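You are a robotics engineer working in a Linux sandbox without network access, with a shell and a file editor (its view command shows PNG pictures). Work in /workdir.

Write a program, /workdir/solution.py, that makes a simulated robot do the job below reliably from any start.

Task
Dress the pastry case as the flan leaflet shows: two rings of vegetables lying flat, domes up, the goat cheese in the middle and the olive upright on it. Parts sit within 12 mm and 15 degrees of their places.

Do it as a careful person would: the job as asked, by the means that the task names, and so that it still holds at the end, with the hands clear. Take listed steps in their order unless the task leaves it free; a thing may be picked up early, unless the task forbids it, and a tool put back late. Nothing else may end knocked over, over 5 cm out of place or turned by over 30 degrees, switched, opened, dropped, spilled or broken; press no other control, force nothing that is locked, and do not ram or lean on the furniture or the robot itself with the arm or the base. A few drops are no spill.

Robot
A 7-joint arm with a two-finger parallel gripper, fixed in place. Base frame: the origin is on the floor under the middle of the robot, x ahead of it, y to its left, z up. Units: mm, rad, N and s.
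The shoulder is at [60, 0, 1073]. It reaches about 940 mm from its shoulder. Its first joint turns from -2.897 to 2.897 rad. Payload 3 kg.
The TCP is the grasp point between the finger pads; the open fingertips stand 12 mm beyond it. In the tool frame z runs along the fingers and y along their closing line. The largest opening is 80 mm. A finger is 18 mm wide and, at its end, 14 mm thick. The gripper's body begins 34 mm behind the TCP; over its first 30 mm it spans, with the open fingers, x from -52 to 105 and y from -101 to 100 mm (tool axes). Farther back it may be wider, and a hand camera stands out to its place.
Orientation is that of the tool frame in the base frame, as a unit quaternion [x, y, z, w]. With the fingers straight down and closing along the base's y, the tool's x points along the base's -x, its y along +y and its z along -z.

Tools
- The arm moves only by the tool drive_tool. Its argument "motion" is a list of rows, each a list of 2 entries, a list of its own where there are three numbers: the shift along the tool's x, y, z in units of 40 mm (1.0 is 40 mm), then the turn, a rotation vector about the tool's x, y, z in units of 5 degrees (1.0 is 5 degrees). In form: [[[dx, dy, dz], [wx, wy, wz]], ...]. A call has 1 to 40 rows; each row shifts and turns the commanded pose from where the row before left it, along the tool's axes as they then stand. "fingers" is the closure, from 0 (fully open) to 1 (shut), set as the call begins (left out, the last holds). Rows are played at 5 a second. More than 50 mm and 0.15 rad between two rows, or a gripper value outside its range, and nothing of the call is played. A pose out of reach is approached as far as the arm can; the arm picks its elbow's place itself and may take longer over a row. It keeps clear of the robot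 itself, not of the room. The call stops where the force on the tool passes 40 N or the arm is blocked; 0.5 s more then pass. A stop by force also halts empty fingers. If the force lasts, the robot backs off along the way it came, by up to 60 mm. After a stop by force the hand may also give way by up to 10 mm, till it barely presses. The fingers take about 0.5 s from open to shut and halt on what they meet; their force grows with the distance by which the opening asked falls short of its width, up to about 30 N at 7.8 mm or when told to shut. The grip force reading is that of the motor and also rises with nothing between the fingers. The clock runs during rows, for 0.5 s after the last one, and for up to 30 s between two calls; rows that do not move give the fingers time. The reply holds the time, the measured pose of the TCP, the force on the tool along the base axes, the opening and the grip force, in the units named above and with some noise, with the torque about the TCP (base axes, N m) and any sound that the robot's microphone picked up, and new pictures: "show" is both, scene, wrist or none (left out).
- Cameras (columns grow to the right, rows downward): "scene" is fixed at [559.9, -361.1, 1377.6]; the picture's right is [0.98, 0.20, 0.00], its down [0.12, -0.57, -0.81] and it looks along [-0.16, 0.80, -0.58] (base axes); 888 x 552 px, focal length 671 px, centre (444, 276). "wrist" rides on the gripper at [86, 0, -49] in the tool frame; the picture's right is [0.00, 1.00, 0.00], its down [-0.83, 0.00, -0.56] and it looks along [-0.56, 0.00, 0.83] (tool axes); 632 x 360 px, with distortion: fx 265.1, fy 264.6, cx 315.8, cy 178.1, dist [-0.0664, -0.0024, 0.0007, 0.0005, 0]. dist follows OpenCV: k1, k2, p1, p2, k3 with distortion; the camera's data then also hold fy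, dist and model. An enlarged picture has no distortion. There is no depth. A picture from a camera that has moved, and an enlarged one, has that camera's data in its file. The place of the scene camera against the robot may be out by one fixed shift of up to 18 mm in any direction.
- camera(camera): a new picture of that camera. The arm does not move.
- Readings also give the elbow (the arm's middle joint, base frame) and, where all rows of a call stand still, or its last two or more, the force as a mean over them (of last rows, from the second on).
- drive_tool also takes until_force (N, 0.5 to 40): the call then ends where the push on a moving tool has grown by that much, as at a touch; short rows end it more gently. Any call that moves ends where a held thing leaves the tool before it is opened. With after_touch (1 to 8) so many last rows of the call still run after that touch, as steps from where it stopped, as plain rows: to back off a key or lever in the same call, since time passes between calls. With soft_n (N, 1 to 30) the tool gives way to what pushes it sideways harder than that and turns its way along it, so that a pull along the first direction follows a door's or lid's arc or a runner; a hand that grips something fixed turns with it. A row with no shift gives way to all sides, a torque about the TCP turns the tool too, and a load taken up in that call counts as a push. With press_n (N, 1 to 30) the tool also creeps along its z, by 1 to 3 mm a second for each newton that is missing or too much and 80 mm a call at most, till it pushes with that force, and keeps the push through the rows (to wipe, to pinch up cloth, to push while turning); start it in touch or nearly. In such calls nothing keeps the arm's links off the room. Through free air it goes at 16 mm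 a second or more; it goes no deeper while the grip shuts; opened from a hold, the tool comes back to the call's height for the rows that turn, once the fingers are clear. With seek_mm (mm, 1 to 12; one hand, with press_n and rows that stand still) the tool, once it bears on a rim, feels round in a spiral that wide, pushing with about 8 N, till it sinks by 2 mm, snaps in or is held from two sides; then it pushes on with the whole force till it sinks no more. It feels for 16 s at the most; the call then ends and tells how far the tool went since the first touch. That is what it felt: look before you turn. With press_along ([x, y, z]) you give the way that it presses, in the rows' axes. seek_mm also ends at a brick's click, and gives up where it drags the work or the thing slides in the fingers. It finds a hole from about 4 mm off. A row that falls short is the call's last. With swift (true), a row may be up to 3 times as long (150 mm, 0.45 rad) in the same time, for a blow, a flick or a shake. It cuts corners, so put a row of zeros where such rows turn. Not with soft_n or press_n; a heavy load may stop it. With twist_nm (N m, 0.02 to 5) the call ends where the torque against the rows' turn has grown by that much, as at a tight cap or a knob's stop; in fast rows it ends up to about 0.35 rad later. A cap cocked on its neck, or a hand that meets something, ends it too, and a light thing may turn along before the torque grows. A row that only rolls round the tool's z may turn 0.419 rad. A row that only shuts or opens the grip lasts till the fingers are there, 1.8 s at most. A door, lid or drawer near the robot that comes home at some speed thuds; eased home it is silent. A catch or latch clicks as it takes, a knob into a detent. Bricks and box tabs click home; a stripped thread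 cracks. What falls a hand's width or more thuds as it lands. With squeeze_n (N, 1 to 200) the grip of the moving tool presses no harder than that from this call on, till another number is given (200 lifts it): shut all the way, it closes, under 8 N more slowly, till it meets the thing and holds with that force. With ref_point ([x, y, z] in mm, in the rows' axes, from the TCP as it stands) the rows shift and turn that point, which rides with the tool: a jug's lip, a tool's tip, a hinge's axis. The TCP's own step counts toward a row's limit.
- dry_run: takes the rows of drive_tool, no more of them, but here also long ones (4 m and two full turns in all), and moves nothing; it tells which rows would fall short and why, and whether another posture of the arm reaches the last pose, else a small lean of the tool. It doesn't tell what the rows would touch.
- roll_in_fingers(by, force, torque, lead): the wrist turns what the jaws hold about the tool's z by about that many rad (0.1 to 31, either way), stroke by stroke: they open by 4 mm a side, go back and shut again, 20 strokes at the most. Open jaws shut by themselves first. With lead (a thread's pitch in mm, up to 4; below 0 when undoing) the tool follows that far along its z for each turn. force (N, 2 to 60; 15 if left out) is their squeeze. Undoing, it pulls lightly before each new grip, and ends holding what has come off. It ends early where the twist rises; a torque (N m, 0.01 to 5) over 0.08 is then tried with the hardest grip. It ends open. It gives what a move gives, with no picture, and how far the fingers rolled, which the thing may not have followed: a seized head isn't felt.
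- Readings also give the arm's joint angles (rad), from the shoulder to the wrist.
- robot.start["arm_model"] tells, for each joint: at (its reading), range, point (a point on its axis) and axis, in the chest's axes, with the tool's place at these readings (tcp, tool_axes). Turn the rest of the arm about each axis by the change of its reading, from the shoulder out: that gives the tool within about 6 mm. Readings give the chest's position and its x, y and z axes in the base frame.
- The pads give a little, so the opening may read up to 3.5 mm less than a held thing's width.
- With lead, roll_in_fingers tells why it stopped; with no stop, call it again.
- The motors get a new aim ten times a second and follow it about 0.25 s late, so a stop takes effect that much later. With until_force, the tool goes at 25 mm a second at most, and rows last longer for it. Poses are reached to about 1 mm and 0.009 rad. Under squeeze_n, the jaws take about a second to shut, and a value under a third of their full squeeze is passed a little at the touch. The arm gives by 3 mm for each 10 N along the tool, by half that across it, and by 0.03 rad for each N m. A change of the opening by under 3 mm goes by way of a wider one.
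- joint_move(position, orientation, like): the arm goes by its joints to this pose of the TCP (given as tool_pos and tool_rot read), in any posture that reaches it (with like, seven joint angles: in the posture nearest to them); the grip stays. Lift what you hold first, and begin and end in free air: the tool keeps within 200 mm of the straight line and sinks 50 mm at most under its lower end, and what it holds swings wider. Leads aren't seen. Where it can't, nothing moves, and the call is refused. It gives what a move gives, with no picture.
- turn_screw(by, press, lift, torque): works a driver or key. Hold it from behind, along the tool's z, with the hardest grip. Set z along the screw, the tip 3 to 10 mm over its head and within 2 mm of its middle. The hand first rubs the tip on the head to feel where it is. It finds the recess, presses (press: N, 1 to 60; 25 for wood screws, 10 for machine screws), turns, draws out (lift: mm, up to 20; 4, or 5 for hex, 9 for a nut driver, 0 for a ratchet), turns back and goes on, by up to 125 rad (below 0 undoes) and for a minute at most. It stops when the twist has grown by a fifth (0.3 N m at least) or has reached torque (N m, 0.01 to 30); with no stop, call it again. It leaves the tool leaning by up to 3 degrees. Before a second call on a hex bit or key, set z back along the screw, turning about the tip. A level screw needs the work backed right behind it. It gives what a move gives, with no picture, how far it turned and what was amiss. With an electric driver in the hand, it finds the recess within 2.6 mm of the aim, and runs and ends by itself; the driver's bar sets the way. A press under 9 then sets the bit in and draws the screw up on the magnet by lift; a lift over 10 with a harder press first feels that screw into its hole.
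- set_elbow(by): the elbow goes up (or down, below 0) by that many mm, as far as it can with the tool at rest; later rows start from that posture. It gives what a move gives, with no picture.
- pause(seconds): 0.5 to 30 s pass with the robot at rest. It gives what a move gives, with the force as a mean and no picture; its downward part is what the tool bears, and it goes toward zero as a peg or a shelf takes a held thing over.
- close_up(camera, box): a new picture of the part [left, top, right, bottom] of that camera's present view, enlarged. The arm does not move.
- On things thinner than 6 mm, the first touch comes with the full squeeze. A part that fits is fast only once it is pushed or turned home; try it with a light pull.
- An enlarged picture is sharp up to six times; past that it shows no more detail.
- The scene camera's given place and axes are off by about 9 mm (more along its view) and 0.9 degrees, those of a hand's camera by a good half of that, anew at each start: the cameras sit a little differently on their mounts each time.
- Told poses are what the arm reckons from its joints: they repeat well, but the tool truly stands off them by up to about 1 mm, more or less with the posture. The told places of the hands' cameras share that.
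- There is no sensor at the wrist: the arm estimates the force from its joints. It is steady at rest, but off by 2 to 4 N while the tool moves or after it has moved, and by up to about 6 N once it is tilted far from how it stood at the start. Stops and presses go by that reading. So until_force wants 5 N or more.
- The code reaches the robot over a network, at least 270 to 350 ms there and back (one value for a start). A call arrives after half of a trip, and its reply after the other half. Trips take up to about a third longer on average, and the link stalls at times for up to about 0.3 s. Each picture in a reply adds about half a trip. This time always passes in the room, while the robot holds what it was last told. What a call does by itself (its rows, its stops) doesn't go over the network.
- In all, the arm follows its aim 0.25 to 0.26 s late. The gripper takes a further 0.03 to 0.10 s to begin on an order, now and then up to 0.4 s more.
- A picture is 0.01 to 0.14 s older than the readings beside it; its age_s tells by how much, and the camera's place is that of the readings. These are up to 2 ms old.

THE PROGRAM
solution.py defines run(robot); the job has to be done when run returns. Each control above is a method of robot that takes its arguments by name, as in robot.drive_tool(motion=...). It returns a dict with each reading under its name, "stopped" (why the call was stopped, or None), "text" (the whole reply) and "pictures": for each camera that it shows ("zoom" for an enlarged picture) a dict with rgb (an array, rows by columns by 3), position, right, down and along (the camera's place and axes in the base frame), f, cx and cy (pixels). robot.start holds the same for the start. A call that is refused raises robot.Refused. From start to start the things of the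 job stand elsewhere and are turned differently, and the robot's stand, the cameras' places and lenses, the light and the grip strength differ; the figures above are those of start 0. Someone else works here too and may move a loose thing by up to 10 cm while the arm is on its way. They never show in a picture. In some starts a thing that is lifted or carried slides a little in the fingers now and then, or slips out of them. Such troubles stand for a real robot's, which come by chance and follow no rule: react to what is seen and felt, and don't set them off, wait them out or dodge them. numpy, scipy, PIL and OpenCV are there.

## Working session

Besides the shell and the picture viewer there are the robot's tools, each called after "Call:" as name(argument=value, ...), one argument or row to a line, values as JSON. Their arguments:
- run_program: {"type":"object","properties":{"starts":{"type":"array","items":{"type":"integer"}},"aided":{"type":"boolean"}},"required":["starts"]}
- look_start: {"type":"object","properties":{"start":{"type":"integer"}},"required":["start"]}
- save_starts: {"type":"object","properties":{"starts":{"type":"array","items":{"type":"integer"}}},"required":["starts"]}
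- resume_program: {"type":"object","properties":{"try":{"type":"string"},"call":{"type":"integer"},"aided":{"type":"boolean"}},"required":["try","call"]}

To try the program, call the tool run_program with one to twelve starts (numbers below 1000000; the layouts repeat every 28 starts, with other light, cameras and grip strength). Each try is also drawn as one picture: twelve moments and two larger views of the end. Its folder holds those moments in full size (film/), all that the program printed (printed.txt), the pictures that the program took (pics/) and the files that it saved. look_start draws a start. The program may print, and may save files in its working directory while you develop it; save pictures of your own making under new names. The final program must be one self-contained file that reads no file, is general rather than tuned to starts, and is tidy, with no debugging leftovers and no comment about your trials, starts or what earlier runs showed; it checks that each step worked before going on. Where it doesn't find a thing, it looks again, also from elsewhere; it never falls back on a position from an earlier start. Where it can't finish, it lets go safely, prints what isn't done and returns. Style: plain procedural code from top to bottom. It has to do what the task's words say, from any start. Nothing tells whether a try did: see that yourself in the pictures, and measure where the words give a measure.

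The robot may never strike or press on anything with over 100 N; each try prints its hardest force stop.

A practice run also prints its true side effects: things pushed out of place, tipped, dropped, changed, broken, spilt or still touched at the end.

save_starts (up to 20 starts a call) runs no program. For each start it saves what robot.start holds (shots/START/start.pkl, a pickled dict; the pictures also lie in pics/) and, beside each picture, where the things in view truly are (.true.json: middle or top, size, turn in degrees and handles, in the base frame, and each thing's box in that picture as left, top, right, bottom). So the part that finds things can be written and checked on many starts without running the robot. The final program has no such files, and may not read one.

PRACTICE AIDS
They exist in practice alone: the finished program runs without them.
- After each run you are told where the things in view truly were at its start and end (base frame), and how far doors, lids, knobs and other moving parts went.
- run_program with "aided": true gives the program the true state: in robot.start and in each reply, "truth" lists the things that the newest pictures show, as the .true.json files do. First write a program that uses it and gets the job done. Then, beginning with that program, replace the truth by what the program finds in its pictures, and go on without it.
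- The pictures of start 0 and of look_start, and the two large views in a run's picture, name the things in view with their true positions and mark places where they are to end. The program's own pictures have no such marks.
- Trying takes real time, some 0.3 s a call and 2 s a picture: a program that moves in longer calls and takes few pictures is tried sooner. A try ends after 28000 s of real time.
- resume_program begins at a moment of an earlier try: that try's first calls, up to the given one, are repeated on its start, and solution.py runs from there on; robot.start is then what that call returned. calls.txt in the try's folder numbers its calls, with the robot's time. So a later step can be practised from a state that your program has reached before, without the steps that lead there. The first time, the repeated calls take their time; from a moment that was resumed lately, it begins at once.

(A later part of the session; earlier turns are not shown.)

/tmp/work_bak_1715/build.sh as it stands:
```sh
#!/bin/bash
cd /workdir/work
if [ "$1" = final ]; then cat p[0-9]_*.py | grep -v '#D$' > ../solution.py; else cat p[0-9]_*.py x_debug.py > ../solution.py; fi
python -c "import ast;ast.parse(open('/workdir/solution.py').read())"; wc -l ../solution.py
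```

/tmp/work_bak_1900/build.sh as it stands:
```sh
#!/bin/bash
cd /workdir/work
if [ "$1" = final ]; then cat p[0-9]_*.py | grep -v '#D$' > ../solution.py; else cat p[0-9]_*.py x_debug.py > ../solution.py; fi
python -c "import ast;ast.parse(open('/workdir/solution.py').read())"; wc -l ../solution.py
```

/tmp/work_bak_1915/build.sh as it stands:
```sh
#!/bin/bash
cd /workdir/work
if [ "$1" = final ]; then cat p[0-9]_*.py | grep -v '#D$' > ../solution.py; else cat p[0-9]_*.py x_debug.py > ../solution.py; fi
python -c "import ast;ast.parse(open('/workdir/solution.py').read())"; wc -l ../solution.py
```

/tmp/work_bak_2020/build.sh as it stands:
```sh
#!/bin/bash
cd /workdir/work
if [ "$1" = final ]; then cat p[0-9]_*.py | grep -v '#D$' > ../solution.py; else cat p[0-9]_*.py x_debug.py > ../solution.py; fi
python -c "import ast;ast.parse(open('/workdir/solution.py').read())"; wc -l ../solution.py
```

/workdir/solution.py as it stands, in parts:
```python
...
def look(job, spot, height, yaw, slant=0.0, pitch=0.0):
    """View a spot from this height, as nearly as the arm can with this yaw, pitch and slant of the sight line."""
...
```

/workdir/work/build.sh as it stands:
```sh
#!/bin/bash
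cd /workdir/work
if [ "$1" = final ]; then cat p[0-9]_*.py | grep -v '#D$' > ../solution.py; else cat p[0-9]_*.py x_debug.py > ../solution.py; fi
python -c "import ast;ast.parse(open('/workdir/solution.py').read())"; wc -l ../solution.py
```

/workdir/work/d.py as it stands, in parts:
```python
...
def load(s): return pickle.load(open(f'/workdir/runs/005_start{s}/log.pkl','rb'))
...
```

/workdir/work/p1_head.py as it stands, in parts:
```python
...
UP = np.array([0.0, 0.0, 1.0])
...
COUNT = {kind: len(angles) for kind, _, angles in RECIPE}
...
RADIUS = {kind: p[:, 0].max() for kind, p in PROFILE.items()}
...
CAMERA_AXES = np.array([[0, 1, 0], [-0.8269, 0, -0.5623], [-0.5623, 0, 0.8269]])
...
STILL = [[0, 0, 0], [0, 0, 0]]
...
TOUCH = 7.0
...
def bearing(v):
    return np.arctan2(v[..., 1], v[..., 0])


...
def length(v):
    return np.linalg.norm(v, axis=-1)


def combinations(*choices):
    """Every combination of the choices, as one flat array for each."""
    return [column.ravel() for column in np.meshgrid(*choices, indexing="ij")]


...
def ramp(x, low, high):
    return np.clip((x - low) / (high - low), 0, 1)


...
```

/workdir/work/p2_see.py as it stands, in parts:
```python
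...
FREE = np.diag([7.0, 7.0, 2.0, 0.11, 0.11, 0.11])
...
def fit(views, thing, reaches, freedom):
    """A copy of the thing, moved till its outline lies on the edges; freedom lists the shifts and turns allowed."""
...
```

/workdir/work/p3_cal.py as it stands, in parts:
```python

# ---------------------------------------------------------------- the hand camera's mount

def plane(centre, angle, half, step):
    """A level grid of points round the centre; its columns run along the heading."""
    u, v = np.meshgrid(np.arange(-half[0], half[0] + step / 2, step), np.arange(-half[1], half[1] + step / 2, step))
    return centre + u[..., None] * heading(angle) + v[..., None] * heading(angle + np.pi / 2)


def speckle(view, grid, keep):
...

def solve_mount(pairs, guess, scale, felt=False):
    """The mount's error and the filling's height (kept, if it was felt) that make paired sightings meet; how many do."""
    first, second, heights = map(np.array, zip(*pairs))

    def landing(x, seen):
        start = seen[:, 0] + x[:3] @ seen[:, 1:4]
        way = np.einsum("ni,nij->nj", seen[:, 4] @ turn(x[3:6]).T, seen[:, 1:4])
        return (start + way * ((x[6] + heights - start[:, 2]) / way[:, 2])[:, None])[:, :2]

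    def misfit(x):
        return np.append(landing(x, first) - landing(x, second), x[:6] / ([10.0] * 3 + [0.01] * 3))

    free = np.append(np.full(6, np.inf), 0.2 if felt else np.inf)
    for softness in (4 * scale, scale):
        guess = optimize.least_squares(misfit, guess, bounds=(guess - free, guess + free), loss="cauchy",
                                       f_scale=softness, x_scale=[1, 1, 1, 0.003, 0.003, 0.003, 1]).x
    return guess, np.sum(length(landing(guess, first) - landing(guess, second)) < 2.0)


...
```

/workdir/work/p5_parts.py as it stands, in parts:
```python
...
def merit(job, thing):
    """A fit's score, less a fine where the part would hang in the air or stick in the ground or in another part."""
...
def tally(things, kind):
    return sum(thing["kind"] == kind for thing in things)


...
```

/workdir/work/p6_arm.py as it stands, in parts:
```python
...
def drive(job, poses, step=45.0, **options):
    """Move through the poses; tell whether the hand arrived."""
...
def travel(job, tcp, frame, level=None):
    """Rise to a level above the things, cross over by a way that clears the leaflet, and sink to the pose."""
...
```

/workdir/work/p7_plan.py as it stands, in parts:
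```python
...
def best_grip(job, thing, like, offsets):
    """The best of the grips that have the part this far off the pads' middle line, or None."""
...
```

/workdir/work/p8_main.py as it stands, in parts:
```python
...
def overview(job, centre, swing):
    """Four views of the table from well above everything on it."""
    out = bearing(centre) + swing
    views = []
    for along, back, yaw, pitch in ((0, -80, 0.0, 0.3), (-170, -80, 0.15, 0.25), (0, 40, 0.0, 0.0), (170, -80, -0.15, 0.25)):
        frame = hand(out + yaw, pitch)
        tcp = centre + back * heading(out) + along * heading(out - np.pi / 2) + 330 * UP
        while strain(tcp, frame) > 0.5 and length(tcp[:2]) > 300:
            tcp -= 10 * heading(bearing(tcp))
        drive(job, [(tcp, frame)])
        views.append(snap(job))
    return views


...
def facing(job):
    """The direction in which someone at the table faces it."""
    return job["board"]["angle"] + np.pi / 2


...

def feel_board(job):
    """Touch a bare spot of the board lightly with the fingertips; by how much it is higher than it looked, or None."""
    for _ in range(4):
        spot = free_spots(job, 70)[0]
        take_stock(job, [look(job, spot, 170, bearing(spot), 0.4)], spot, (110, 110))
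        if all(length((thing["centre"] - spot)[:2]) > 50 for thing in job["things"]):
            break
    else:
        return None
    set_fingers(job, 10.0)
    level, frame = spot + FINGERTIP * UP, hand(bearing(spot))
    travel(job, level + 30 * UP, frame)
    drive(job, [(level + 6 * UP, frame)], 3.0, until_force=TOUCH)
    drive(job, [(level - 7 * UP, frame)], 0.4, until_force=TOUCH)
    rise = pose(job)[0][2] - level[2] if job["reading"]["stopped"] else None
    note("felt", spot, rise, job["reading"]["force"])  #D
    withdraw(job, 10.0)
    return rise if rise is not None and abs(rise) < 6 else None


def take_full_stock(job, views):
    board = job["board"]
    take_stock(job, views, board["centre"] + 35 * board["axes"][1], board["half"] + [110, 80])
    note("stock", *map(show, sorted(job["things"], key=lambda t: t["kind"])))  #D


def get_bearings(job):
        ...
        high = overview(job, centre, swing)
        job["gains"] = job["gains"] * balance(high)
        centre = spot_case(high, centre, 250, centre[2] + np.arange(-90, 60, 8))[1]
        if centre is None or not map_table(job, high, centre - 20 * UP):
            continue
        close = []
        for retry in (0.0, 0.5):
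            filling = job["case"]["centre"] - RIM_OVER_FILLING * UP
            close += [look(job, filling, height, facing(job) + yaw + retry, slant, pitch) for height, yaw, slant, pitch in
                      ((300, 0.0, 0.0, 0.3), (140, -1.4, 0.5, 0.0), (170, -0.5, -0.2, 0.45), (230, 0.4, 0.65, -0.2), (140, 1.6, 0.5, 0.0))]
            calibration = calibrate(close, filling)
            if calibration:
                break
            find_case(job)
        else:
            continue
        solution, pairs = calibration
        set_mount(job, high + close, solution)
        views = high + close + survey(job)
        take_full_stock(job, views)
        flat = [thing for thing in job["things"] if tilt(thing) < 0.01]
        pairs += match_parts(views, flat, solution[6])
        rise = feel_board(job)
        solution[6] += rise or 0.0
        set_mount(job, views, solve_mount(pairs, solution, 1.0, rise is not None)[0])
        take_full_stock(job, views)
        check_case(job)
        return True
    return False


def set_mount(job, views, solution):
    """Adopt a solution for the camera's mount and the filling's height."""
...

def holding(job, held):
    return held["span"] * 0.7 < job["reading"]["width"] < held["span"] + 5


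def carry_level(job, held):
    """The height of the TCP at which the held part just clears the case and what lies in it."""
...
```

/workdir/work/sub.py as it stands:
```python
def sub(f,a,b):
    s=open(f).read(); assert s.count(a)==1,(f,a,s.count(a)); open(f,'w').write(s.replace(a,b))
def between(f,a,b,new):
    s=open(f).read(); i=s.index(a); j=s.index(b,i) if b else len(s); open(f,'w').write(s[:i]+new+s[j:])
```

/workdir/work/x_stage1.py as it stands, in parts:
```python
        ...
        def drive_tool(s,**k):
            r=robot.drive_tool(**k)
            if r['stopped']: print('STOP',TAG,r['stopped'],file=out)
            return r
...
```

```bash
cd /workdir/work && cat p5_parts.py p7_plan.py
```

```text
# ---------------------------------------------------------------- finding the parts

# The share of its outline that a well-seen part shows.
SURE = {"tomato": 0.78, "courgette": 0.74, "aubergine": 0.7, "onion": 0.72, "mushroom": 0.76, "cheese": 0.88,
        "olive": 0.72}


def tilt(thing):
    """The angle by which a part is off lying flat or standing upright."""
    return np.arccos(np.clip(thing["axis"][2] if thing["kind"] in DOMES else abs(thing["axis"][2]), -1, 1))


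def flat_at(kind, spot, height):
    return part(kind, np.append(spot[:2], height + HEIGHT[kind] / 2))


def supports(job, kind, spot, doubt=10.0):
    """The heights of the level surfaces on which a part within doubt of this spot may stand."""
    heights = set(ground(job, spot + doubt * heading(np.arange(8) * np.pi / 4)).tolist())
    heights.update(thing["centre"][2] + HEIGHT[thing["kind"]] / 2 for thing in job["things"]
                   if thing["kind"] in FACE_RADIUS and tilt(thing) < 0.1 and length((thing["centre"] - spot)[:2]) < 25
                   and ((kind, thing["kind"]) == ("olive", "cheese") or spot[2] > thing["centre"][2] + 10))
    return sorted(heights)


def resting_poses(job, kind, spot):
    """The usual poses of a part near this spot: flat, or leaning on an edge of the board."""
    board = job["board"]
    poses = [flat_at(kind, spot, height) for height in supports(job, kind, spot)]
    offset = (spot - board["centre"]) @ board["axes"][:2].T
    for i in np.flatnonzero(abs(abs(offset) - board["half"] - 10) < 25):
        outward = board["axes"][i] * np.sign(offset[i])
        poses.append(part(kind, np.append(spot[:2], board["centre"][2] + HEIGHT[kind] / 2 - 4), unit(UP + outward / 2)))
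    return poses


def fallen_poses(job, rough):
    """The poses of a part about where this rough fit is that has rolled over or lies propped on something."""
    kind, spot = rough["kind"], rough["centre"]
    heights = supports(job, kind, spot)
    ways = heading(job["board"]["angle"] + np.arange(6) * np.pi / 3)
    if kind in DOMES:
        lever = HEIGHT[kind] / 2 - 2
        poses = [dict(flat_at(kind, spot, height), axis=-UP) for height in heights]
        poses += [part(kind, spot + lever * (axis - rough["axis"]), axis) for angle in (0.75, 1.4, 2.1)
                  for axis in UP * np.cos(angle) + ways * np.sin(angle)]
    else:
        poses = [part(kind, np.append(spot[:2], height + RADIUS[kind]), way)
                 for height in heights for way in heading(job["board"]["angle"] + np.arange(6) * np.pi / 6)]
    if kind != "olive":
        poses += [part(kind, np.append(spot[:2], heights[-1] + 19), unit(UP + 0.8 * way)) for way in ways]
    if in_case(job, spot):
        poses.append(flat_at(kind, spot, heights[0] + 17))
    return poses


def propped(job, thing, slack=2.5):
    """Whether the part touches anything that could keep it from lying flat."""
    points = surface(thing)
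    gaps = [solid_distance(points, job["case"]["centre"], UP, CASE_WALL)]
    gaps += [thing_distance(points, other) for other in neighbours(job, thing)]
    return np.min(gaps) < slack or np.ptp([ground(job, points, edge) for edge in (-2.0, 2.0)]) > 0


def merit(job, thing):
    """A fit's score, less a fine where the part would hang in the air or stick in the ground or in another part."""
    points = surface(thing)
    hangs = np.min(points[:, 2] - ground(job, points, 2.0)) > 3.5 and not propped(job, thing, 4.0)
    sticks = any(np.min(thing_distance(points, other)) < -4.5 for other in neighbours(job, thing))
    sunk = np.max(ground(job, points, -4.0) - points[:, 2])
    return thing["score"] - 0.15 * (hangs or sticks) - 0.3 * ramp(sunk, 2.5, 8.0)


def best_fit(job, views, poses, reach):
    """The best of the fits that start from these poses."""
    rough = sorted((fit(views, start, [reach, (reach + 6) / 2, 6, 4, 3], LEVEL) for start in poses),
                   key=lambda found: -merit(job, found))
    if rough[0]["score"] < 0.1:
        return rough[0]
    return max((fit(views, start, [6, 4, 3, 2.5, 2, 2], FREE) for start in rough[:2 + len(poses) // 6]), key=lambda found: merit(job, found))


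def settle(job, views, thing):
    """Set a fitted part exactly flat on its surface where the pictures allow it, and never below that surface."""
    kind, spot = thing["kind"], thing["centre"]
    flats = [flat_at(kind, spot, height) for height in supports(job, kind, spot, 4.5)]
    flat = max((fit(views, start, [4, 2.5, 2, 2], LEVEL) for start in flats), key=lambda found: found["score"])
    allowance = 0.15 * ramp(tilt(thing), 0.3, 0.15) if propped(job, thing) else 0.35 * ramp(tilt(thing), 0.5, 0.3)
    if merit(job, flat) > merit(job, thing) - 0.02 - allowance * ramp(abs(flat["centre"][2] - spot[2]), 9, 5):
        return flat
    points = surface(thing)
    return dict(thing, centre=spot + max(np.max(ground(job, points, -2.0) - points[:, 2]), 0) * UP)


def locate(job, views, kind, spot, known=()):
    """The best fit of a part of this kind near the spot."""
    found = best_fit(job, views, resting_poses(job, kind, spot) + list(known), 8 if known else 18)
    if found["score"] > 0.25 and (merit(job, found) < max(SURE[kind], found["score"] - 0.1) or kind == "olive"):
        fallen = best_fit(job, views, fallen_poses(job, found), 8)
        if merit(job, fallen) > merit(job, found) + (0.05 if kind in DOMES else 0.02):
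            found = fallen
    return settle(job, views, found) if found["score"] > 0.25 else found


def shows(view, thing):
    """Whether this view shows the part clearly about where it is thought to be; glare can blot it out."""
    return fit([view], thing, [4, 2.5, 2], LEVEL)["score"] > SURE[thing["kind"]] - 0.22


def follow(job, views, thing):
    """The best fit of a known part about where it was."""
    kind, clear = thing["kind"], [view for view in views if shows(view, thing)]
    if 0 < len(clear) < sum(in_sight(view, thing) for view in views):
        # Views that disagree are taken as spoilt by glare, unless another pose suits them all.
        level, free = (fit(views, thing, [6, 4, 3, 2], freedom)["score"] for freedom in (LEVEL, FREE))
        if free < max(level + 0.08, SURE[kind] - 0.05):
            views = clear
    found = fit(views, thing, [4, 3, 2], LEVEL)
    if tilt(thing) < 0.01 and found["score"] > SURE[kind]:
        return found
    return locate(job, views, kind, thing["centre"], [thing])


def candidates(job, views, kind, centre, half):
    """Spots where the colours suggest a part of this kind, the likeliest first."""
    grid = plane(centre, job["board"]["angle"], half, 2.0)
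    grid[..., 2] = ground(job, grid) + 10
    total, count = np.zeros(grid.shape[:2], np.float32), np.zeros(grid.shape[:2], np.float32)
    for view in views:
        rgb, seen = sample(view, grid)
        signal = (shades(rgb) @ CONTRAST[kind]).astype(np.float32)
        signal[~seen] = signal.max()
        standing_out = cv2.morphologyEx(signal, cv2.MORPH_TOPHAT, np.ones((int(RADIUS[kind]) + 14,) * 2))
        total += ramp(standing_out, 0.15, 0.4) * likeness(kind, rgb) * seen
        count += seen
    colour = total / np.maximum(count, 1)
    response = cv2.GaussianBlur(colour, (0, 0), RADIUS[kind] / 3) - cv2.GaussianBlur(colour, (0, 0), RADIUS[kind])
    peaks = (response == ndimage.maximum_filter(response, 11)) & (response > 0.03)
    return grid[peaks][np.argsort(-response[peaks])][:4 * COUNT[kind] + 6]


def tally(things, kind):
    return sum(thing["kind"] == kind for thing in things)


def take_stock(job, views, centre, half):
    """Replace what is known of the parts in a region by what these views show."""
    def inside(thing):
        return np.all(abs((thing["centre"] - centre) @ job["board"]["axes"][:2].T) < half)

    def claim(entry):
        """A part that is missing from the list goes before one that would be over the recipe's count."""
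        proof, kind = entry[0], entry[1]["kind"]
        return proof - SURE[kind] + 0.2 if tally(kept, kind) < COUNT[kind] else min(proof - SURE[kind], 0.2)

    shown = [thing for thing in job["things"] if inside(thing) and any(in_sight(view, thing) for view in views)]
    kept = without(job["things"], *shown)
    found = [follow(job, views, thing) for thing in shown]
    sure = [thing for thing in found if thing["score"] > SURE[thing["kind"]] - 0.1]
    # A part that is seen just where it was needs less proof than a new one.
    ranked = [(thing["score"] + 0.2 * (length(thing["centre"] - old["centre"]) < 6), thing) for thing, old in zip(found, shown)]
    for kind in [kind for kind in COUNT if tally(sure, kind) < COUNT[kind]]:
        # A part that is not accounted for may lie on top of others.
        apart = 5 if tally(kept + sure, kind) >= COUNT[kind] else -8
        for spot in candidates(job, views, kind, centre, np.add(half, 20)):
            beside = [other["kind"] for other in kept + sure if length((other["centre"] - spot)[:2]) < RADIUS[other["kind"]] + apart]
            if all((other, kind) == ("cheese", "olive") or (other != kind and tally(sure, other) > COUNT[other]) for other in beside):
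                thing = locate(job, views, kind, spot)
                ranked.append((thing["score"], thing))
                if thing["score"] > SURE[kind] + 0.05:
                    sure.append(thing)
    while ranked:
        entry = max(ranked, key=claim)
        ranked = without(ranked, entry)
        if claim(entry) > 0 and not any(overlap(entry[1], other) for other in kept):
            kept.append(entry[1])
    job["things"] = kept


def without(things, *others):
    return [thing for thing in things if not any(thing is other for other in others)]


def nearest(job, kind, spot, within):
    """The known part of this kind that is nearest to the spot, if there is one within that distance."""
    near = [thing for thing in job["things"] if thing["kind"] == kind and length(thing["centre"] - spot) < within]
    return min(near, key=lambda thing: length(thing["centre"] - spot), default=None)


# ---------------------------------------------------------------- choosing how to grip and how to set down

def yaw_change(job, places, frames):
    return abs(lean_and_yaw(places, frames)[1] - lean_and_yaw(*pose(job))[1])


def grips(thing):
    """Ways to take a part between the pads: tool axes, the point on the pads' middle line, its width there, a cost."""
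    kind, axis = thing["kind"], thing["axis"]
    lying = kind not in DOMES and tilt(thing) > 1.0
    frames, pads, spans, costs = [], [], [], []
    for top in (axis, -axis) if lying else (axis * np.sign(axis[2]),):
        spins, pitches = combinations(bearing(top) + np.radians(np.arange(0, 360, 180 if lying else 7.5)),
                                      np.radians(np.arange(-60, 61, 2.5) if lying else np.arange(-72, 73, 8)))
        if kind in DOMES:
            pad = axis * ((8.0 if tilt(thing) < 1.0 else 2.0) - HEIGHT[kind] / 2)
        else:
            pad = top * (0.0 if lying else 11.5 - HEIGHT[kind] / 2)
        frames.append(turn(unit(np.cross(UP, top)) * angle_between(UP, top)) @ hand(spins, pitches))
        pads.append(np.tile(thing["centre"] + pad, (len(spins), 1)))
        spans.append(np.full(len(spins), 2 * RADIUS[kind]))
        # An overturned dome is taken at a slant, so that righting the hand begins to turn it over.
        slants = pitches - (0.8 if kind in DOMES and axis[2] < -0.5 else 0.0)
        costs.append(abs(slants) * np.where(slants < 0, 11.0, 8.0))
    if lying:
        for side, span, most in ((np.pi / 2, HEIGHT[kind], 40), (0.0, 2 * RADIUS[kind], 10)):
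            yaws, pitches = combinations(bearing(axis) + side + np.array([0, np.pi]), np.radians(np.arange(-most, most + 1, 10)))
            frames.append(hand(yaws, pitches))
            pads.append(np.tile(thing["centre"], (len(yaws), 1)))
            spans.append(np.full(len(yaws), span))
            costs.append(14.0 + 5 * abs(pitches) + (0.0 if side else 12.0))
    return map(np.concatenate, (frames, pads, spans, costs))


def crosswise(held):
    """Whether the held part lies so far across the fingers that it can only be set down on its side."""
    return abs(held["axis"][2]) < 0.3


def plan_grip(job, thing, like=None):
    """The best pose and opening for taking the part, or None; like is a pose to keep near to."""
    centred = best_grip(job, thing, like, (0.0,))
    if centred and centred["cost"] < 3.0:
        return centred
    return min(filter(None, (centred, best_grip(job, thing, like, (-4.0, 4.0)))), key=lambda grip: grip["cost"], default=None)


def best_grip(job, thing, like, offsets):
    """The best of the grips that have the part this far off the pads' middle line, or None."""
    frames, pads, spans, costs = grips(thing)
    index, depths, gaps, offsets = combinations(np.arange(len(frames)), (2.0, 3.5, 5.0), (6.0, 3.5, 1.8), offsets)
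    depths = depths + (0.0 if thing["kind"] in DOMES else 1.0)
    frames, spans, costs = frames[index], spans[index], costs[index]
    places = pads[index] - (FINGERTIP - depths)[:, None] * frames[..., 2] - offsets[:, None] * frames[..., 0]
    effort = strain(places, frames)
    costs += 3 * effort + 4 * abs(frames[:, 2, 1]) - 0.8 * gaps + abs(offsets) + 0.3 * yaw_change(job, places, frames)
    costs += 0.5 * abs(depths - (5.0 if thing["kind"] in DOMES else 6.0 if thing["kind"] == "olive" else 3.0))
    for place, frame, penalty in job["failed"] + ([(*like, -1.5)] if like else []):
        costs += penalty * (length(places - place) < 25) * (np.einsum("nij,ij->n", frames, frame) > 2.9)
    able = np.flatnonzero((effort < 1) & (frames[:, 2, 2] < -0.5))
    if not len(able):
        return None
    places, frames, spans, gaps, costs = (column[able] for column in (places, frames, spans, gaps, costs))
    over, gap = clearance(job, *hand_points(places, frames, spans + 2 * gaps), without(job["things"], thing), 6.0)
    costs += 3 * np.maximum(2.8 - over, 0) + 1.2 * (6.0 - gap) + 3 * np.maximum(2.0 - gap, 0)
    costs[(over < 1.2) | (gap < -1.0)] = np.inf
    best = costs.argmin()
    if np.isinf(costs[best]):
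        return None
    note("grip", show(thing), "cost %.1f over %.1f gap %.1f open %.1f" % (costs[best], over[best], gap[best], gaps[best]), show_pose(places[best], frames[best]))  #D
    return {"pose": (places[best], frames[best]), "span": spans[best], "width": spans[best] + 2 * gaps[best],
            "cost": costs[best]}


def plan_release(job, held, spot, leeway, slant):
    """The best pose for setting the held part down on the spot, within leeway of it and slant of flat."""
    kind, axis = held["kind"], held["axis"] * -np.sign(held["axis"][2] + 1e-9)
    flat = 0.0 if crosswise(held) else np.arctan2(axis[0], -axis[2])
    eased = np.unique(np.minimum(np.radians(np.arange(0, slant + 1, 3)), abs(flat)))
    steps = np.arange(-3, 4) * leeway / 3 if leeway else [0.0]
    yaws, slants, along, aside = combinations(np.radians(np.arange(0, 360, 5)), eased, steps, steps)
    frames = hand(yaws, flat - np.sign(flat) * slants)
    upness = abs((frames @ axis)[:, 2:])
    sag = np.max(PROFILE[kind][:, 0] * np.sqrt(1 - np.minimum(upness, 1) ** 2)
                 - (PROFILE[kind][:, 1] - HEIGHT[kind] / 2) * upness, axis=1)
    centres = spot + np.c_[along, aside, sag + 1.0]
    places = centres - frames @ held["centre"]
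    effort, miss = strain(places, frames), np.hypot(along, aside)
    able = np.flatnonzero((effort < 1) & (miss <= 1.05 * leeway))
    if not len(able):
        return None
    places, frames, centres, slants, effort, miss = (c[able] for c in (places, frames, centres, slants, effort, miss))
    width = max(job["reading"]["width"] + 3.6, held["span"] + (8.0 if kind == "olive" else 2.4))
    beside = [thing for thing in job["things"] if thing["centre"][2] > spot[2] - 5]
    over, gap = clearance(job, *hand_points(places, frames, width), beside, 5.0)
    rim = centres[:, None] + RADIUS[kind] * heading(np.arange(24) * np.pi / 12) - (HEIGHT[kind] / 2 - 2) * UP
    room = clearance(job, rim, 0.0, beside, 3.0)[1]
    lift = np.maximum(2.0 - over, 0)
    costs = (0.3 * miss + 0.03 * miss ** 2 - 1.0 * gap - 1.5 * np.minimum(gap, 2.5) - 1.2 * room + 14 * slants
             + 1.5 * lift + 2 * effort + 0.25 * yaw_change(job, places, frames))
    best = costs.argmin()
    note("release", "cost %.1f gap %.1f room %.1f miss %.1f lift %.1f flat %.0f slant %.0f" % (costs[best], gap[best], room[best], miss[best], lift[best], np.degrees(flat), np.degrees(slants[best])), show_pose(places[best], frames[best]))  #D
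    return {"pose": (places[best] + lift[best] * UP, frames[best]), "width": width, "cost": costs[best],
            "gap": min(gap[best], room[best]), "lift": lift[best], "foot": centres[best] * [1, 1, 0] + spot[2] * UP}


def free_spots(job, room_wanted):
    """Spots on the board within easy reach, those with the most room round them and near the hand first."""
    board = job["board"]
    spots = plane(board["centre"], board["angle"], board["half"] - 50, 20.0).reshape(-1, 3)
    room = np.min([length((spots - job["case"]["centre"])[:, :2]) - 137]
                  + [length((spots - thing["centre"])[:, :2]) - 20 for thing in job["things"]], axis=0)
    merit = (np.minimum(room, room_wanted) - 0.05 * length(spots - pose(job)[0])
             - 0.4 * np.maximum(abs(length(spots[:, :2] - SHOULDER[:2]) - 560) - 90, 0))
    return spots[np.argsort(-merit)]


def plan_parking(job, held):
    """Where to lay the held part on the board so that it can be gripped afresh."""
    room, slant = (130, 18) if held["kind"] == "olive" else (70, 36)
    plans = [plan_release(job, held, spot, 0.0, slant) for spot in free_spots(job, room)[:16:3]]
    return min(filter(None, plans), key=lambda plan: round(plan["cost"]), default=None)


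def plan_push(job, thing):
    """Where the shut fingers start and end to push the part out into the open, and the tool's axes; or None."""
    others, shape, pushes = without(job["things"], thing), surface(thing) - thing["centre"], []
    ring = (RADIUS[thing["kind"]] + 22) * heading(np.arange(48) * np.pi / 24) + (shape[:, 2].min() + 5) * UP

    def free_share(centre):
        return np.mean(np.min(clearance(job, (centre + ring)[:, None], 0.0, others, 3.0), axis=0) > 0)

    for angle, quarter in zip(*combinations(np.arange(16) * np.pi / 8, np.arange(4))):
        way, frames = heading(angle), hand(np.full(3, angle + quarter * np.pi / 2))
        behind = np.min(shape @ way) - (15 if quarter % 2 else 8)
        track = thing["centre"] * [1, 1, 0] + np.outer(behind + np.array([-5, 5, 16]), way)
        track[:, 2] = 2.0 - clearance(job, *hand_points(track, frames, 0.0), others, 3.0)[0].min()
        gap = clearance(job, *hand_points(track, frames, 0.0), others, 3.0)[1].min()
        bite = thing["centre"][2] + shape[:, 2].max() + FINGERTIP - track[0, 2]
        gain = free_share(thing["centre"] + 14 * way) - free_share(thing["centre"])
        if gain > 0 and gap > 0.5 and bite > 2.5 and strain(track, frames).max() < 1:
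            rolling = length(np.cross(way, thing["axis"] * [1, 1, 0]))
            pushes.append((gain * (1 - 0.4 * rolling) + 0.01 * gap, track[0], track[-1], frames[0]))
    return max(pushes, key=lambda push: push[0])[1:] if pushes else None
```

```bash
cd /workdir/work && ls -d ../*/ | tail -30; ls ../tries 2>/dev/null | tail; grep -rhoE "drive [0-9]+ \[[^]]*\] .*" ../*/020*/out.txt 2>/dev/null | sed -E 's/.*\] //' | sort | uniq -c; cat lg.sh; cat summ.py
```

```text
../pics/
../runs/
../shots/
../start0/
../work/
     71 None
      4 stopped in row 11: the held thing left the tool; the commanded pose is now the measured one
      1 stopped in row 14: the held thing left the tool; the commanded pose is now the measured one
      1 stopped in row 15: the force on the tool changed by as much as was asked; the commanded pose now lies on the row's line, as far along as the tool got
      1 stopped in row 19: the force on the tool changed by as much as was asked; the commanded pose now lies on the row's line, as far along as the tool got
      3 stopped in row 21: the force on the tool changed by as much as was asked; the commanded pose now lies on the row's line, as far along as the tool got
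      1 stopped in row 21: the force on the tool passed its limit at 40 N (the readings are from after the stop); the commanded pose is now the measured one
      1 stopped in row 22: the force on the tool changed by as much as was asked; the commanded pose now lies on the row's line, as far along as the tool got
      3 stopped in row 23: the force on the tool changed by as much as was asked; the commanded pose now lies on the row's line, as far along as the tool got
      2 stopped in row 24: the force on the tool changed by as much as was asked; the commanded pose now lies on the row's line, as far along as the tool got
      4 stopped in row 4: the held thing left the tool; the commanded pose is now the measured one
      1 stopped in row 5: the held thing left the tool; the commanded pose is now the measured one
      1 stopped in row 6: the force on the tool changed by as much as was asked; the commanded pose now lies on the row's line, as far along as the tool got
      3 stopped in row 8: the force on the tool changed by as much as was asked; the commanded pose now lies on the row's line, as far along as the tool got
#!/bin/bash
# lg.sh run from to
awk -v a=$2 -v b=$3 '{n=substr($1,2)+0} n>=a&&n<=b' /workdir/runs/$1/out.txt | awk '!(/release/ && p~/release/){print} {p=$0}' | sed 's/ strain 0.0//; s/: the force on the tool changed.*/ FORCE/; s/ over [0-9.]* gap 6.0 open 6.0//' | cut -c1-${4:-150}
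import sys,re
for r in sys.argv[1:]:
    L=open(f'/workdir/runs/{r}/out.txt').read().strip().split('\n'); print('##',r,L[-1]); o=[]
    for l in L:
        n=l[1:l.index(']')]
        if '=== place' in l: w=l.split(); o.append(f'| {n}:{w[4][:3]}{w[3]}'+(f'.{w[6]}' if w[6]!='0' else ''))
        for k in ('searched','LOST','stock','final','dig'):
            if f'] {k}' in l: o.append(k.upper()[:5])
        if '] STAGE' in l: o.append('\n   STAGE'+l[-1])
        m=re.search(r'\] case .* \[(.*)\]$',l)
        if m and max(abs(float(x)) for x in m.group(1).split())>3: o.append('CASE'+m.group(1))
        m=re.search(r'held (\S+) -> (\S+) .* turn (\S+)',l)
        if m and float(m.group(2))>max(.35,1.5*float(m.group(1))): o.append('slid(%s)'%m.group(3))
        if '] drive' in l and 'None' not in l: o.append('STOP')
    print(' '.join(o))
```

```bash
cd /workdir/work && ls ../runs | tail -25 | tr '\n' ' '; python - <<'E'
import pickle,glob
for d in sorted(glob.glob('/workdir/runs/0[12][0256]*')):
    try: st,log=pickle.load(open(d+'/log.pkl','rb'))
    except Exception as e: continue
    for i,(n,k,r) in enumerate(log):
        if 'left the tool' in (r.get('stopped') or ''):
            print(d[-14:],i+1,'prev w',log[i-1][2].get('width'),[ (log[j][0][:5],log[j][2].get('width'),log[j][2].get('grip_force')) for j in range(i,min(i+3,len(log)))])
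E
```

```text
016_start68 016_start94 017_start114 018_start114 019_start114 020_start141 020_start142 020_start143 020_start145 020_start146 020_start147 020_start148 020_start149 020_start150 020_start151 020_start152 020_start153 021_start112 021_start118 021_start141 021_start143 021_start146 021_start150 021_start84 021_start94 uns/012_start4 50 prev w None [('drive', 20.7, 0.1), ('drive', 0.0, 0.0), ('drive', 79.6, 0.1)]
uns/012_start4 530 prev w None [('drive', 21.1, 0.1), ('camer', None, None), ('drive', 0.8, 0.1)]
uns/012_start7 84 prev w 37.1 [('drive', 18.5, 0.0), ('drive', 0.7, 0.0), ('drive', 79.4, 0.2)]
ns/015_start37 320 prev w None [('drive', 17.5, 0.1), ('drive', 0.0, 2.0), ('drive', 80.0, 0.1)]
ns/015_start41 346 prev w None [('drive', 15.3, 0.1), ('drive', 0.0, 21.3), ('drive', 79.9, 0.0)]
ns/015_start63 247 prev w 39.4 [('drive', 23.0, 0.1), ('drive', 0.0, 3.7), ('drive', 80.0, 0.1)]
s/016_start112 335 prev w None [('drive', 23.5, 0.0), ('drive', 0.0, 0.0), ('drive', 80.1, 0.1)]
ns/016_start68 279 prev w 33.3 [('drive', 17.0, 0.1), ('drive', 0.0, 7.6), ('drive', 79.5, 0.0)]
ns/016_start68 298 prev w 33.3 [('drive', 17.0, 0.1), ('drive', 0.0, 3.9), ('drive', 79.9, 0.0)]
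ns/016_start68 465 prev w None [('drive', 0.0, 23.9), ('drive', 0.0, 24.0), ('drive', 79.5, 0.0)]
ns/016_start68 511 prev w None [('drive', 0.0, 24.2), ('drive', 0.0, 23.7), ('drive', 79.9, 0.0)]
ns/016_start68 603 prev w None [('drive', 21.1, 0.0), ('drive', 0.4, 0.1), ('drive', 79.9, 0.1)]
s/020_start141 414 prev w 39.0 [('drive', 28.1, 0.0), ('camer', None, None), ('drive', 0.0, 22.0)]
s/020_start141 460 prev w None [('drive', 22.2, 0.0), ('drive', 0.0, 16.8), ('drive', 80.0, 0.0)]
s/020_start143 113 prev w None [('drive', 25.2, 0.1), ('drive', 0.0, 20.3), ('drive', 80.1, 0.1)]
s/020_start143 632 prev w None [('drive', 1.0, 0.0), ('drive', 1.0, 0.0), ('drive', 80.1, 0.1)]
s/020_start145 300 prev w 38.6 [('drive', 22.6, 0.1), ('drive', 0.0, 7.6), ('drive', 80.0, 0.0)]
s/020_start145 475 prev w 16.4 [('drive', 0.0, 6.8), ('drive', 0.0, 7.3), ('drive', 80.0, 0.1)]
s/020_start145 498 prev w None [('drive', 0.0, 17.4), ('drive', 0.0, 17.3), ('drive', 80.0, 0.0)]
s/020_start146 183 prev w 36.8 [('drive', 17.4, 0.0), ('drive', 0.0, 0.7), ('drive', 80.0, 0.1)]
s/020_start149 421 prev w None [('drive', 0.4, 0.0), ('drive', 0.4, 0.0), ('drive', 79.8, 0.1)]
s/020_start153 115 prev w 37.0 [('drive', 26.4, 0.1), ('drive', 0.0, 1.3), ('drive', 80.1, 0.1)]
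```

```bash
cd /workdir/work && python - <<'E'
from sub import *
between('p8_main.py','def feel_board(job):','def take_full_stock','')
sub('p8_main.py','''            close += [look(job, filling, height, facing(job) + yaw + retry, slant, pitch) for height, yaw, slant, pitch in
                      ((300, 0.0, 0.0, 0.3), (140, -1.4, 0.5, 0.0), (170, -0.5, -0.2, 0.45), (230, 0.4, 0.65, -0.2), (140, 1.6, 0.5, 0.0))]
''','''            close += [look(job, filling, height, facing(job) + yaw + retry, slant, pitch)
                      for height, yaw, slant, pitch in CALIBRATION_VIEWS]
''')
sub('p8_main.py','''        rise = feel_board(job)
        solution[6] += rise or 0.0
        set_mount(job, views, solve_mount(pairs, solution, 1.0, rise is not None)[0])
''','''        set_mount(job, views, solve_mount(pairs, solution, 1.0)[0])
''')
sub('p8_main.py','''def holding(job, held):
    return held["span"] * 0.7 < job["reading"]["width"] < held["span"] + 5
''','''def holding(job, held):
    """Whether the part is still between the pads."""
    slipped = "left the tool" in (job["reading"]["stopped"] or "")
    return not slipped and held["span"] * 0.7 < job["reading"]["width"] < held["span"] + 5
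''')
sub('p3_cal.py','''def solve_mount(pairs, guess, scale, felt=False):
    """The mount's error and the filling's height (kept, if it was felt) that make paired sightings meet; how many do."""
''','''def solve_mount(pairs, guess, scale):
    """The mount's error and the filling's height that make paired sightings meet, and how many do."""
''')
sub('p3_cal.py','''    free = np.append(np.full(6, np.inf), 0.2 if felt else np.inf)
    for softness in (4 * scale, scale):
        guess = optimize.least_squares(misfit, guess, bounds=(guess - free, guess + free), loss="cauchy",
                                       f_scale=softness, x_scale=[1, 1, 1, 0.003, 0.003, 0.003, 1]).x
''','''    for softness in (4 * scale, scale):
        guess = optimize.least_squares(misfit, guess, loss="cauchy", f_scale=softness,
                                       x_scale=[1, 1, 1, 0.003, 0.003, 0.003, 1]).x
''')
sub('p3_cal.py','''# ---------------------------------------------------------------- the hand camera's mount

''','''# ---------------------------------------------------------------- the hand camera's mount

# Views of the filling that differ enough to show the mount's error: height, yaw, slant of the sight line, pitch.
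CALIBRATION_VIEWS = ((300, 0.0, 0.0, 0.3), (140, -1.4, 0.5, 0.0), (200, -1.4, -0.2, 0.75),
                     (200, 0.1, -0.2, 0.75), (200, 1.6, -0.2, 0.75), (140, 1.6, 0.5, 0.0))


''')
E
./build.sh; ./build.sh final; awk 'length>120{print FILENAME": "FNR": "length}' ../solution.py; python -m pyflakes ../solution.py 2>&1 | head; ./build.sh
```

```text
1564 ../solution.py
1520 ../solution.py
../solution.py: 249: 122
../solution.py: 357: 123
../solution.py: 534: 126
../solution.py: 670: 141
../solution.py: 751: 128
../solution.py: 756: 133
../solution.py: 757: 134
../solution.py: 890: 121
../solution.py: 916: 125
../solution.py: 966: 129
../solution.py: 984: 126
../solution.py: 1111: 125
../solution.py: 1140: 127
../solution.py: 1141: 126
../solution.py: 1388: 128
../solution.py: 1475: 124
../solution.py: 1510: 121
python3.13: No module named pyflakes
1564 ../solution.py
```

```bash
cd /workdir/work && for f in p[0-9]_*.py; do grep -v '#D$' $f | awk -v f=$f 'length>120{print f": "$0}'; done; ./build.sh final; python - <<'E'
import re
s=open('/workdir/solution.py').read()
print([ (s[:m.start()].count('\n'),len(m.group())) for m in re.finditer(r'\n{4,}',s)])
import ast
t=ast.parse(s)
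names={n.name for n in t.body if isinstance(n,ast.FunctionDef)}|{x.id for n in t.body if isinstance(n,ast.Assign) for tt in n.targets for x in ast.walk(tt) if isinstance(x,ast.Name)}
used={x.id for x in ast.walk(t) if isinstance(x,ast.Name) and isinstance(x.ctx,ast.Load)}
print('unused',names-used)
E
```

```text
p2_see.py:     return ramp(red, 0.03, 0.08) * ramp(red, 0.65, 0.55) * ramp(blue, -0.03, -0.1) * ramp(red + 0.55 * blue, -0.14, -0.08)
p2_see.py:     jump = np.maximum(signal[:, 3:-9] - signal[:, 9:-3], crowded * length((tones[:, 3:-9] - tones[:, 9:-3]) * (0.5, 1, 1)))
p4_room.py:     score = (profile[:, None] - profile[None]) * ((abs(gap - apart) < 4 + 0.025 * apart) & (at[:, None] < 0) & (at[None] > 0))
p5_parts.py:     return max((fit(views, start, [6, 4, 3, 2.5, 2, 2], FREE) for start in rough[:2 + len(poses) // 6]), key=lambda found: merit(job, found))
p5_parts.py:     ranked = [(thing["score"] + 0.2 * (length(thing["centre"] - old["centre"]) < 6), thing) for thing, old in zip(found, shown)]
p5_parts.py:             beside = [other["kind"] for other in kept + sure if length((other["centre"] - spot)[:2]) < RADIUS[other["kind"]] + apart]
p5_parts.py:             if all((other, kind) == ("cheese", "olive") or (other != kind and tally(sure, other) > COUNT[other]) for other in beside):
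p6_arm.py:     job["reading"] = job["robot"].drive_tool(motion=[STILL] * 2, fingers=float(np.clip(1 - width / 80, 0, 1)), **options)
p6_arm.py:     frame = Rotation.from_matrix(np.array([picture["right"], picture["down"], picture["along"]]).T @ CAMERA_AXES).as_matrix()
p7_plan.py:             yaws, pitches = combinations(bearing(axis) + side + np.array([0, np.pi]), np.radians(np.arange(-most, most + 1, 10)))
p7_plan.py:     return min(filter(None, (centred, best_grip(job, thing, like, (-4.0, 4.0)))), key=lambda grip: grip["cost"], default=None)
p8_main.py:     for along, back, yaw, pitch in ((0, -80, 0.0, 0.3), (-170, -80, 0.15, 0.25), (0, 40, 0.0, 0.0), (170, -80, -0.15, 0.25)):
p8_main.py:     return [look(job, board["centre"] + np.array([along, back, 0]) @ board["axes"], 260, facing(job) + yaw + swing, slant, 0.1)
p8_main.py:             for along, back, yaw in ((-350, -100, 1.4), (-330, 110, 0.4), (-110, 170, 0.0), (110, 170, 0.0), (350, 110, -0.4),
p8_main.py:     if travel(job, np.append(start[:2], level), frame, level) and drive(job, [(start + 7 * UP, frame)], 5.0, until_force=TOUCH):
p8_main.py:         return distance * (distance > 60) + 150 * sum(length(thing["centre"] - place) < 30 for place, _, _ in job["failed"])
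p8_main.py:     job = {"robot": robot, "reading": robot.start, "mount": np.zeros(6), "gains": np.ones(3), "things": [], "failed": []}
1520 ../solution.py
[(149, 5)]
unused set()
```

```bash
cd /workdir/work && cp -r /workdir/work /tmp/work_bak_2100 && python - <<'E'
from sub import *
sub('p2_see.py','''    return ramp(red, 0.03, 0.08) * ramp(red, 0.65, 0.55) * ramp(blue, -0.03, -0.1) * ramp(red + 0.55 * blue, -0.14, -0.08)
''','''    warm = ramp(red, 0.03, 0.08) * ramp(red, 0.65, 0.55) * ramp(blue, -0.03, -0.1)
    return warm * ramp(red + 0.55 * blue, -0.14, -0.08)
''')
sub('p2_see.py','''    jump = np.maximum(signal[:, 3:-9] - signal[:, 9:-3], crowded * length((tones[:, 3:-9] - tones[:, 9:-3]) * (0.5, 1, 1)))
''','''    change = length((tones[:, 3:-9] - tones[:, 9:-3]) * (0.5, 1, 1))
    jump = np.maximum(signal[:, 3:-9] - signal[:, 9:-3], crowded * change)
''')
sub('p4_room.py','''    score = (profile[:, None] - profile[None]) * ((abs(gap - apart) < 4 + 0.025 * apart) & (at[:, None] < 0) & (at[None] > 0))
''','''    fitting = (abs(gap - apart) < 4 + 0.025 * apart) & (at[:, None] < 0) & (at[None] > 0)
    score = (profile[:, None] - profile[None]) * fitting
''')
sub('p5_parts.py','''    return max((fit(views, start, [6, 4, 3, 2.5, 2, 2], FREE) for start in rough[:2 + len(poses) // 6]), key=lambda found: merit(job, found))
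''','''    fine = [fit(views, start, [6, 4, 3, 2.5, 2, 2], FREE) for start in rough[:2 + len(poses) // 6]]
    return max(fine, key=lambda found: merit(job, found))
''')
sub('p5_parts.py','''    ranked = [(thing["score"] + 0.2 * (length(thing["centre"] - old["centre"]) < 6), thing) for thing, old in zip(found, shown)]
''','''    ranked = [(thing["score"] + 0.2 * (length(thing["centre"] - old["centre"]) < 6), thing)
              for thing, old in zip(found, shown)]
''')
sub('p5_parts.py','''            beside = [other["kind"] for other in kept + sure if length((other["centre"] - spot)[:2]) < RADIUS[other["kind"]] + apart]
            if all((other, kind) == ("cheese", "olive") or (other != kind and tally(sure, other) > COUNT[other]) for other in beside):
''','''            beside = [other["kind"] for other in kept + sure
                      if length((other["centre"] - spot)[:2]) < RADIUS[other["kind"]] + apart]
            if all((other, kind) == ("cheese", "olive") or (other != kind and tally(sure, other) > COUNT[other])
                   for other in beside):
''')
sub('p6_arm.py','''    job["reading"] = job["robot"].drive_tool(motion=[STILL] * 2, fingers=float(np.clip(1 - width / 80, 0, 1)), **options)
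''','''    closure = float(np.clip(1 - width / 80, 0, 1))
    job["reading"] = job["robot"].drive_tool(motion=[STILL] * 2, fingers=closure, **options)
''')
sub('p6_arm.py','''    frame = Rotation.from_matrix(np.array([picture["right"], picture["down"], picture["along"]]).T @ CAMERA_AXES).as_matrix()
''','''    axes = np.array([picture["right"], picture["down"], picture["along"]])
    frame = Rotation.from_matrix(axes.T @ CAMERA_AXES).as_matrix()
''')
sub('p7_plan.py','''            yaws, pitches = combinations(bearing(axis) + side + np.array([0, np.pi]), np.radians(np.arange(-most, most + 1, 10)))
''','''            yaws, pitches = combinations(bearing(axis) + side + np.array([0, np.pi]),
                                         np.radians(np.arange(-most, most + 1, 10)))
''')
sub('p7_plan.py','''    return min(filter(None, (centred, best_grip(job, thing, like, (-4.0, 4.0)))), key=lambda grip: grip["cost"], default=None)
''','''    shifted = best_grip(job, thing, like, (-4.0, 4.0))
    return min(filter(None, (centred, shifted)), key=lambda grip: grip["cost"], default=None)
''')
sub('p8_main.py','''    for along, back, yaw, pitch in ((0, -80, 0.0, 0.3), (-170, -80, 0.15, 0.25), (0, 40, 0.0, 0.0), (170, -80, -0.15, 0.25)):
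''','''    for along, back, yaw, pitch in ((0, -80, 0.0, 0.3), (-170, -80, 0.15, 0.25),
                                    (0, 40, 0.0, 0.0), (170, -80, -0.15, 0.25)):
''')
between('p8_main.py','''    return [look(job, board["centre"] + np.array([along, back, 0]) @ board["axes"], 260''','''def take_full_stock''','''    views = []
    for along, back, yaw in ((-350, -100, 1.4), (-330, 110, 0.4), (-110, 170, 0.0), (110, 170, 0.0), (350, 110, -0.4),
                             (370, -100, -1.2), (220, -170, 0.0), (0, -170, 0.0), (-220, -170, 0.0)):
        spot = board["centre"] + np.array([along, back, 0]) @ board["axes"]
        views.append(look(job, spot, 260, facing(job) + yaw + swing, slant, 0.1))
    return views


''')
sub('p8_main.py','''    if travel(job, np.append(start[:2], level), frame, level) and drive(job, [(start + 7 * UP, frame)], 5.0, until_force=TOUCH):
''','''    if (travel(job, np.append(start[:2], level), frame, level)
            and drive(job, [(start + 7 * UP, frame)], 5.0, until_force=TOUCH)):
''')
sub('p8_main.py','''        return distance * (distance > 60) + 150 * sum(length(thing["centre"] - place) < 30 for place, _, _ in job["failed"])
''','''        failures = sum(length(thing["centre"] - place) < 30 for place, _, _ in job["failed"])
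        return distance * (distance > 60) + 150 * failures
''')
sub('p8_main.py','''    job = {"robot": robot, "reading": robot.start, "mount": np.zeros(6), "gains": np.ones(3), "things": [], "failed": []}
''','''    job = {"robot": robot, "reading": robot.start, "mount": np.zeros(6), "gains": np.ones(3),
           "things": [], "failed": []}
''')
s=open('p1_head.py').read().rstrip('\n')+'\n'; open('p1_head.py','w').write(s)
E
./build.sh final; awk 'length>120' ../solution.py; python - <<'E'
import re
s=open('/workdir/solution.py').read()
print([ (s[:m.start()].count('\n'),len(m.group())) for m in re.finditer(r'\n{4,}',s)])
print(re.findall(r'[^\n]*\n\n?(?:def |# ---)[^\n]*',s)[:0], [s[:m.start()].count('\n') for m in re.finditer(r'[^\n]\n\n?def ',s)])
E
grep -n '#' ../solution.py | grep -v -- '-----'; ./build.sh
```

```text
1536 ../solution.py
[]
[] [71, 152, 495, 784, 859, 946, 1092, 1254, 1455]
11:# The leaflet's steps: kind, ring radius, angles in degrees (90 is the far side).
20:# The inner ring is laid a little wide, so that the fingers can bring the cheese in.
34:# Every part is a solid of revolution: (radius, height) pairs from its underside up. The case is its rim.
42:# Sheen makes a thing look smaller than it is, by this much all round.
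44:# The mix of brightness, redness and blueness in which a thing, or its cut face, stands out from what is round it.
50:# The redness and blueness of the table's wood, by which each camera's colour cast is evened out.
343:    # From close by, the onion's outermost ring looks like a part of its skin.
354:    # Against another part, any change of colour counts as an edge.
367:    # The cheese's white side merges either with its face or, in the shade, with the ground.
379:    # Blur and sheen shift all edges of one picture alike, so their common offset counts for little.
408:# Views of the filling that differ enough to show the mount's error: height, yaw, slant of the sight line, pitch.
594:# The share of its outline that a well-seen part shows.
706:        # Views that disagree are taken as spoilt by glare, unless another pose suits them all.
752:    # A part that is seen just where it was needs less proof than a new one.
756:        # A part that is not accounted for may lie on top of others.
968:        # An overturned dome is taken at a slant, so that righting the hand begins to turn it over.
1278:    # The olive is too round to show how it is turned.
1286:    # One picture tells little about the distance along the line of sight.
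1580 ../solution.py
```

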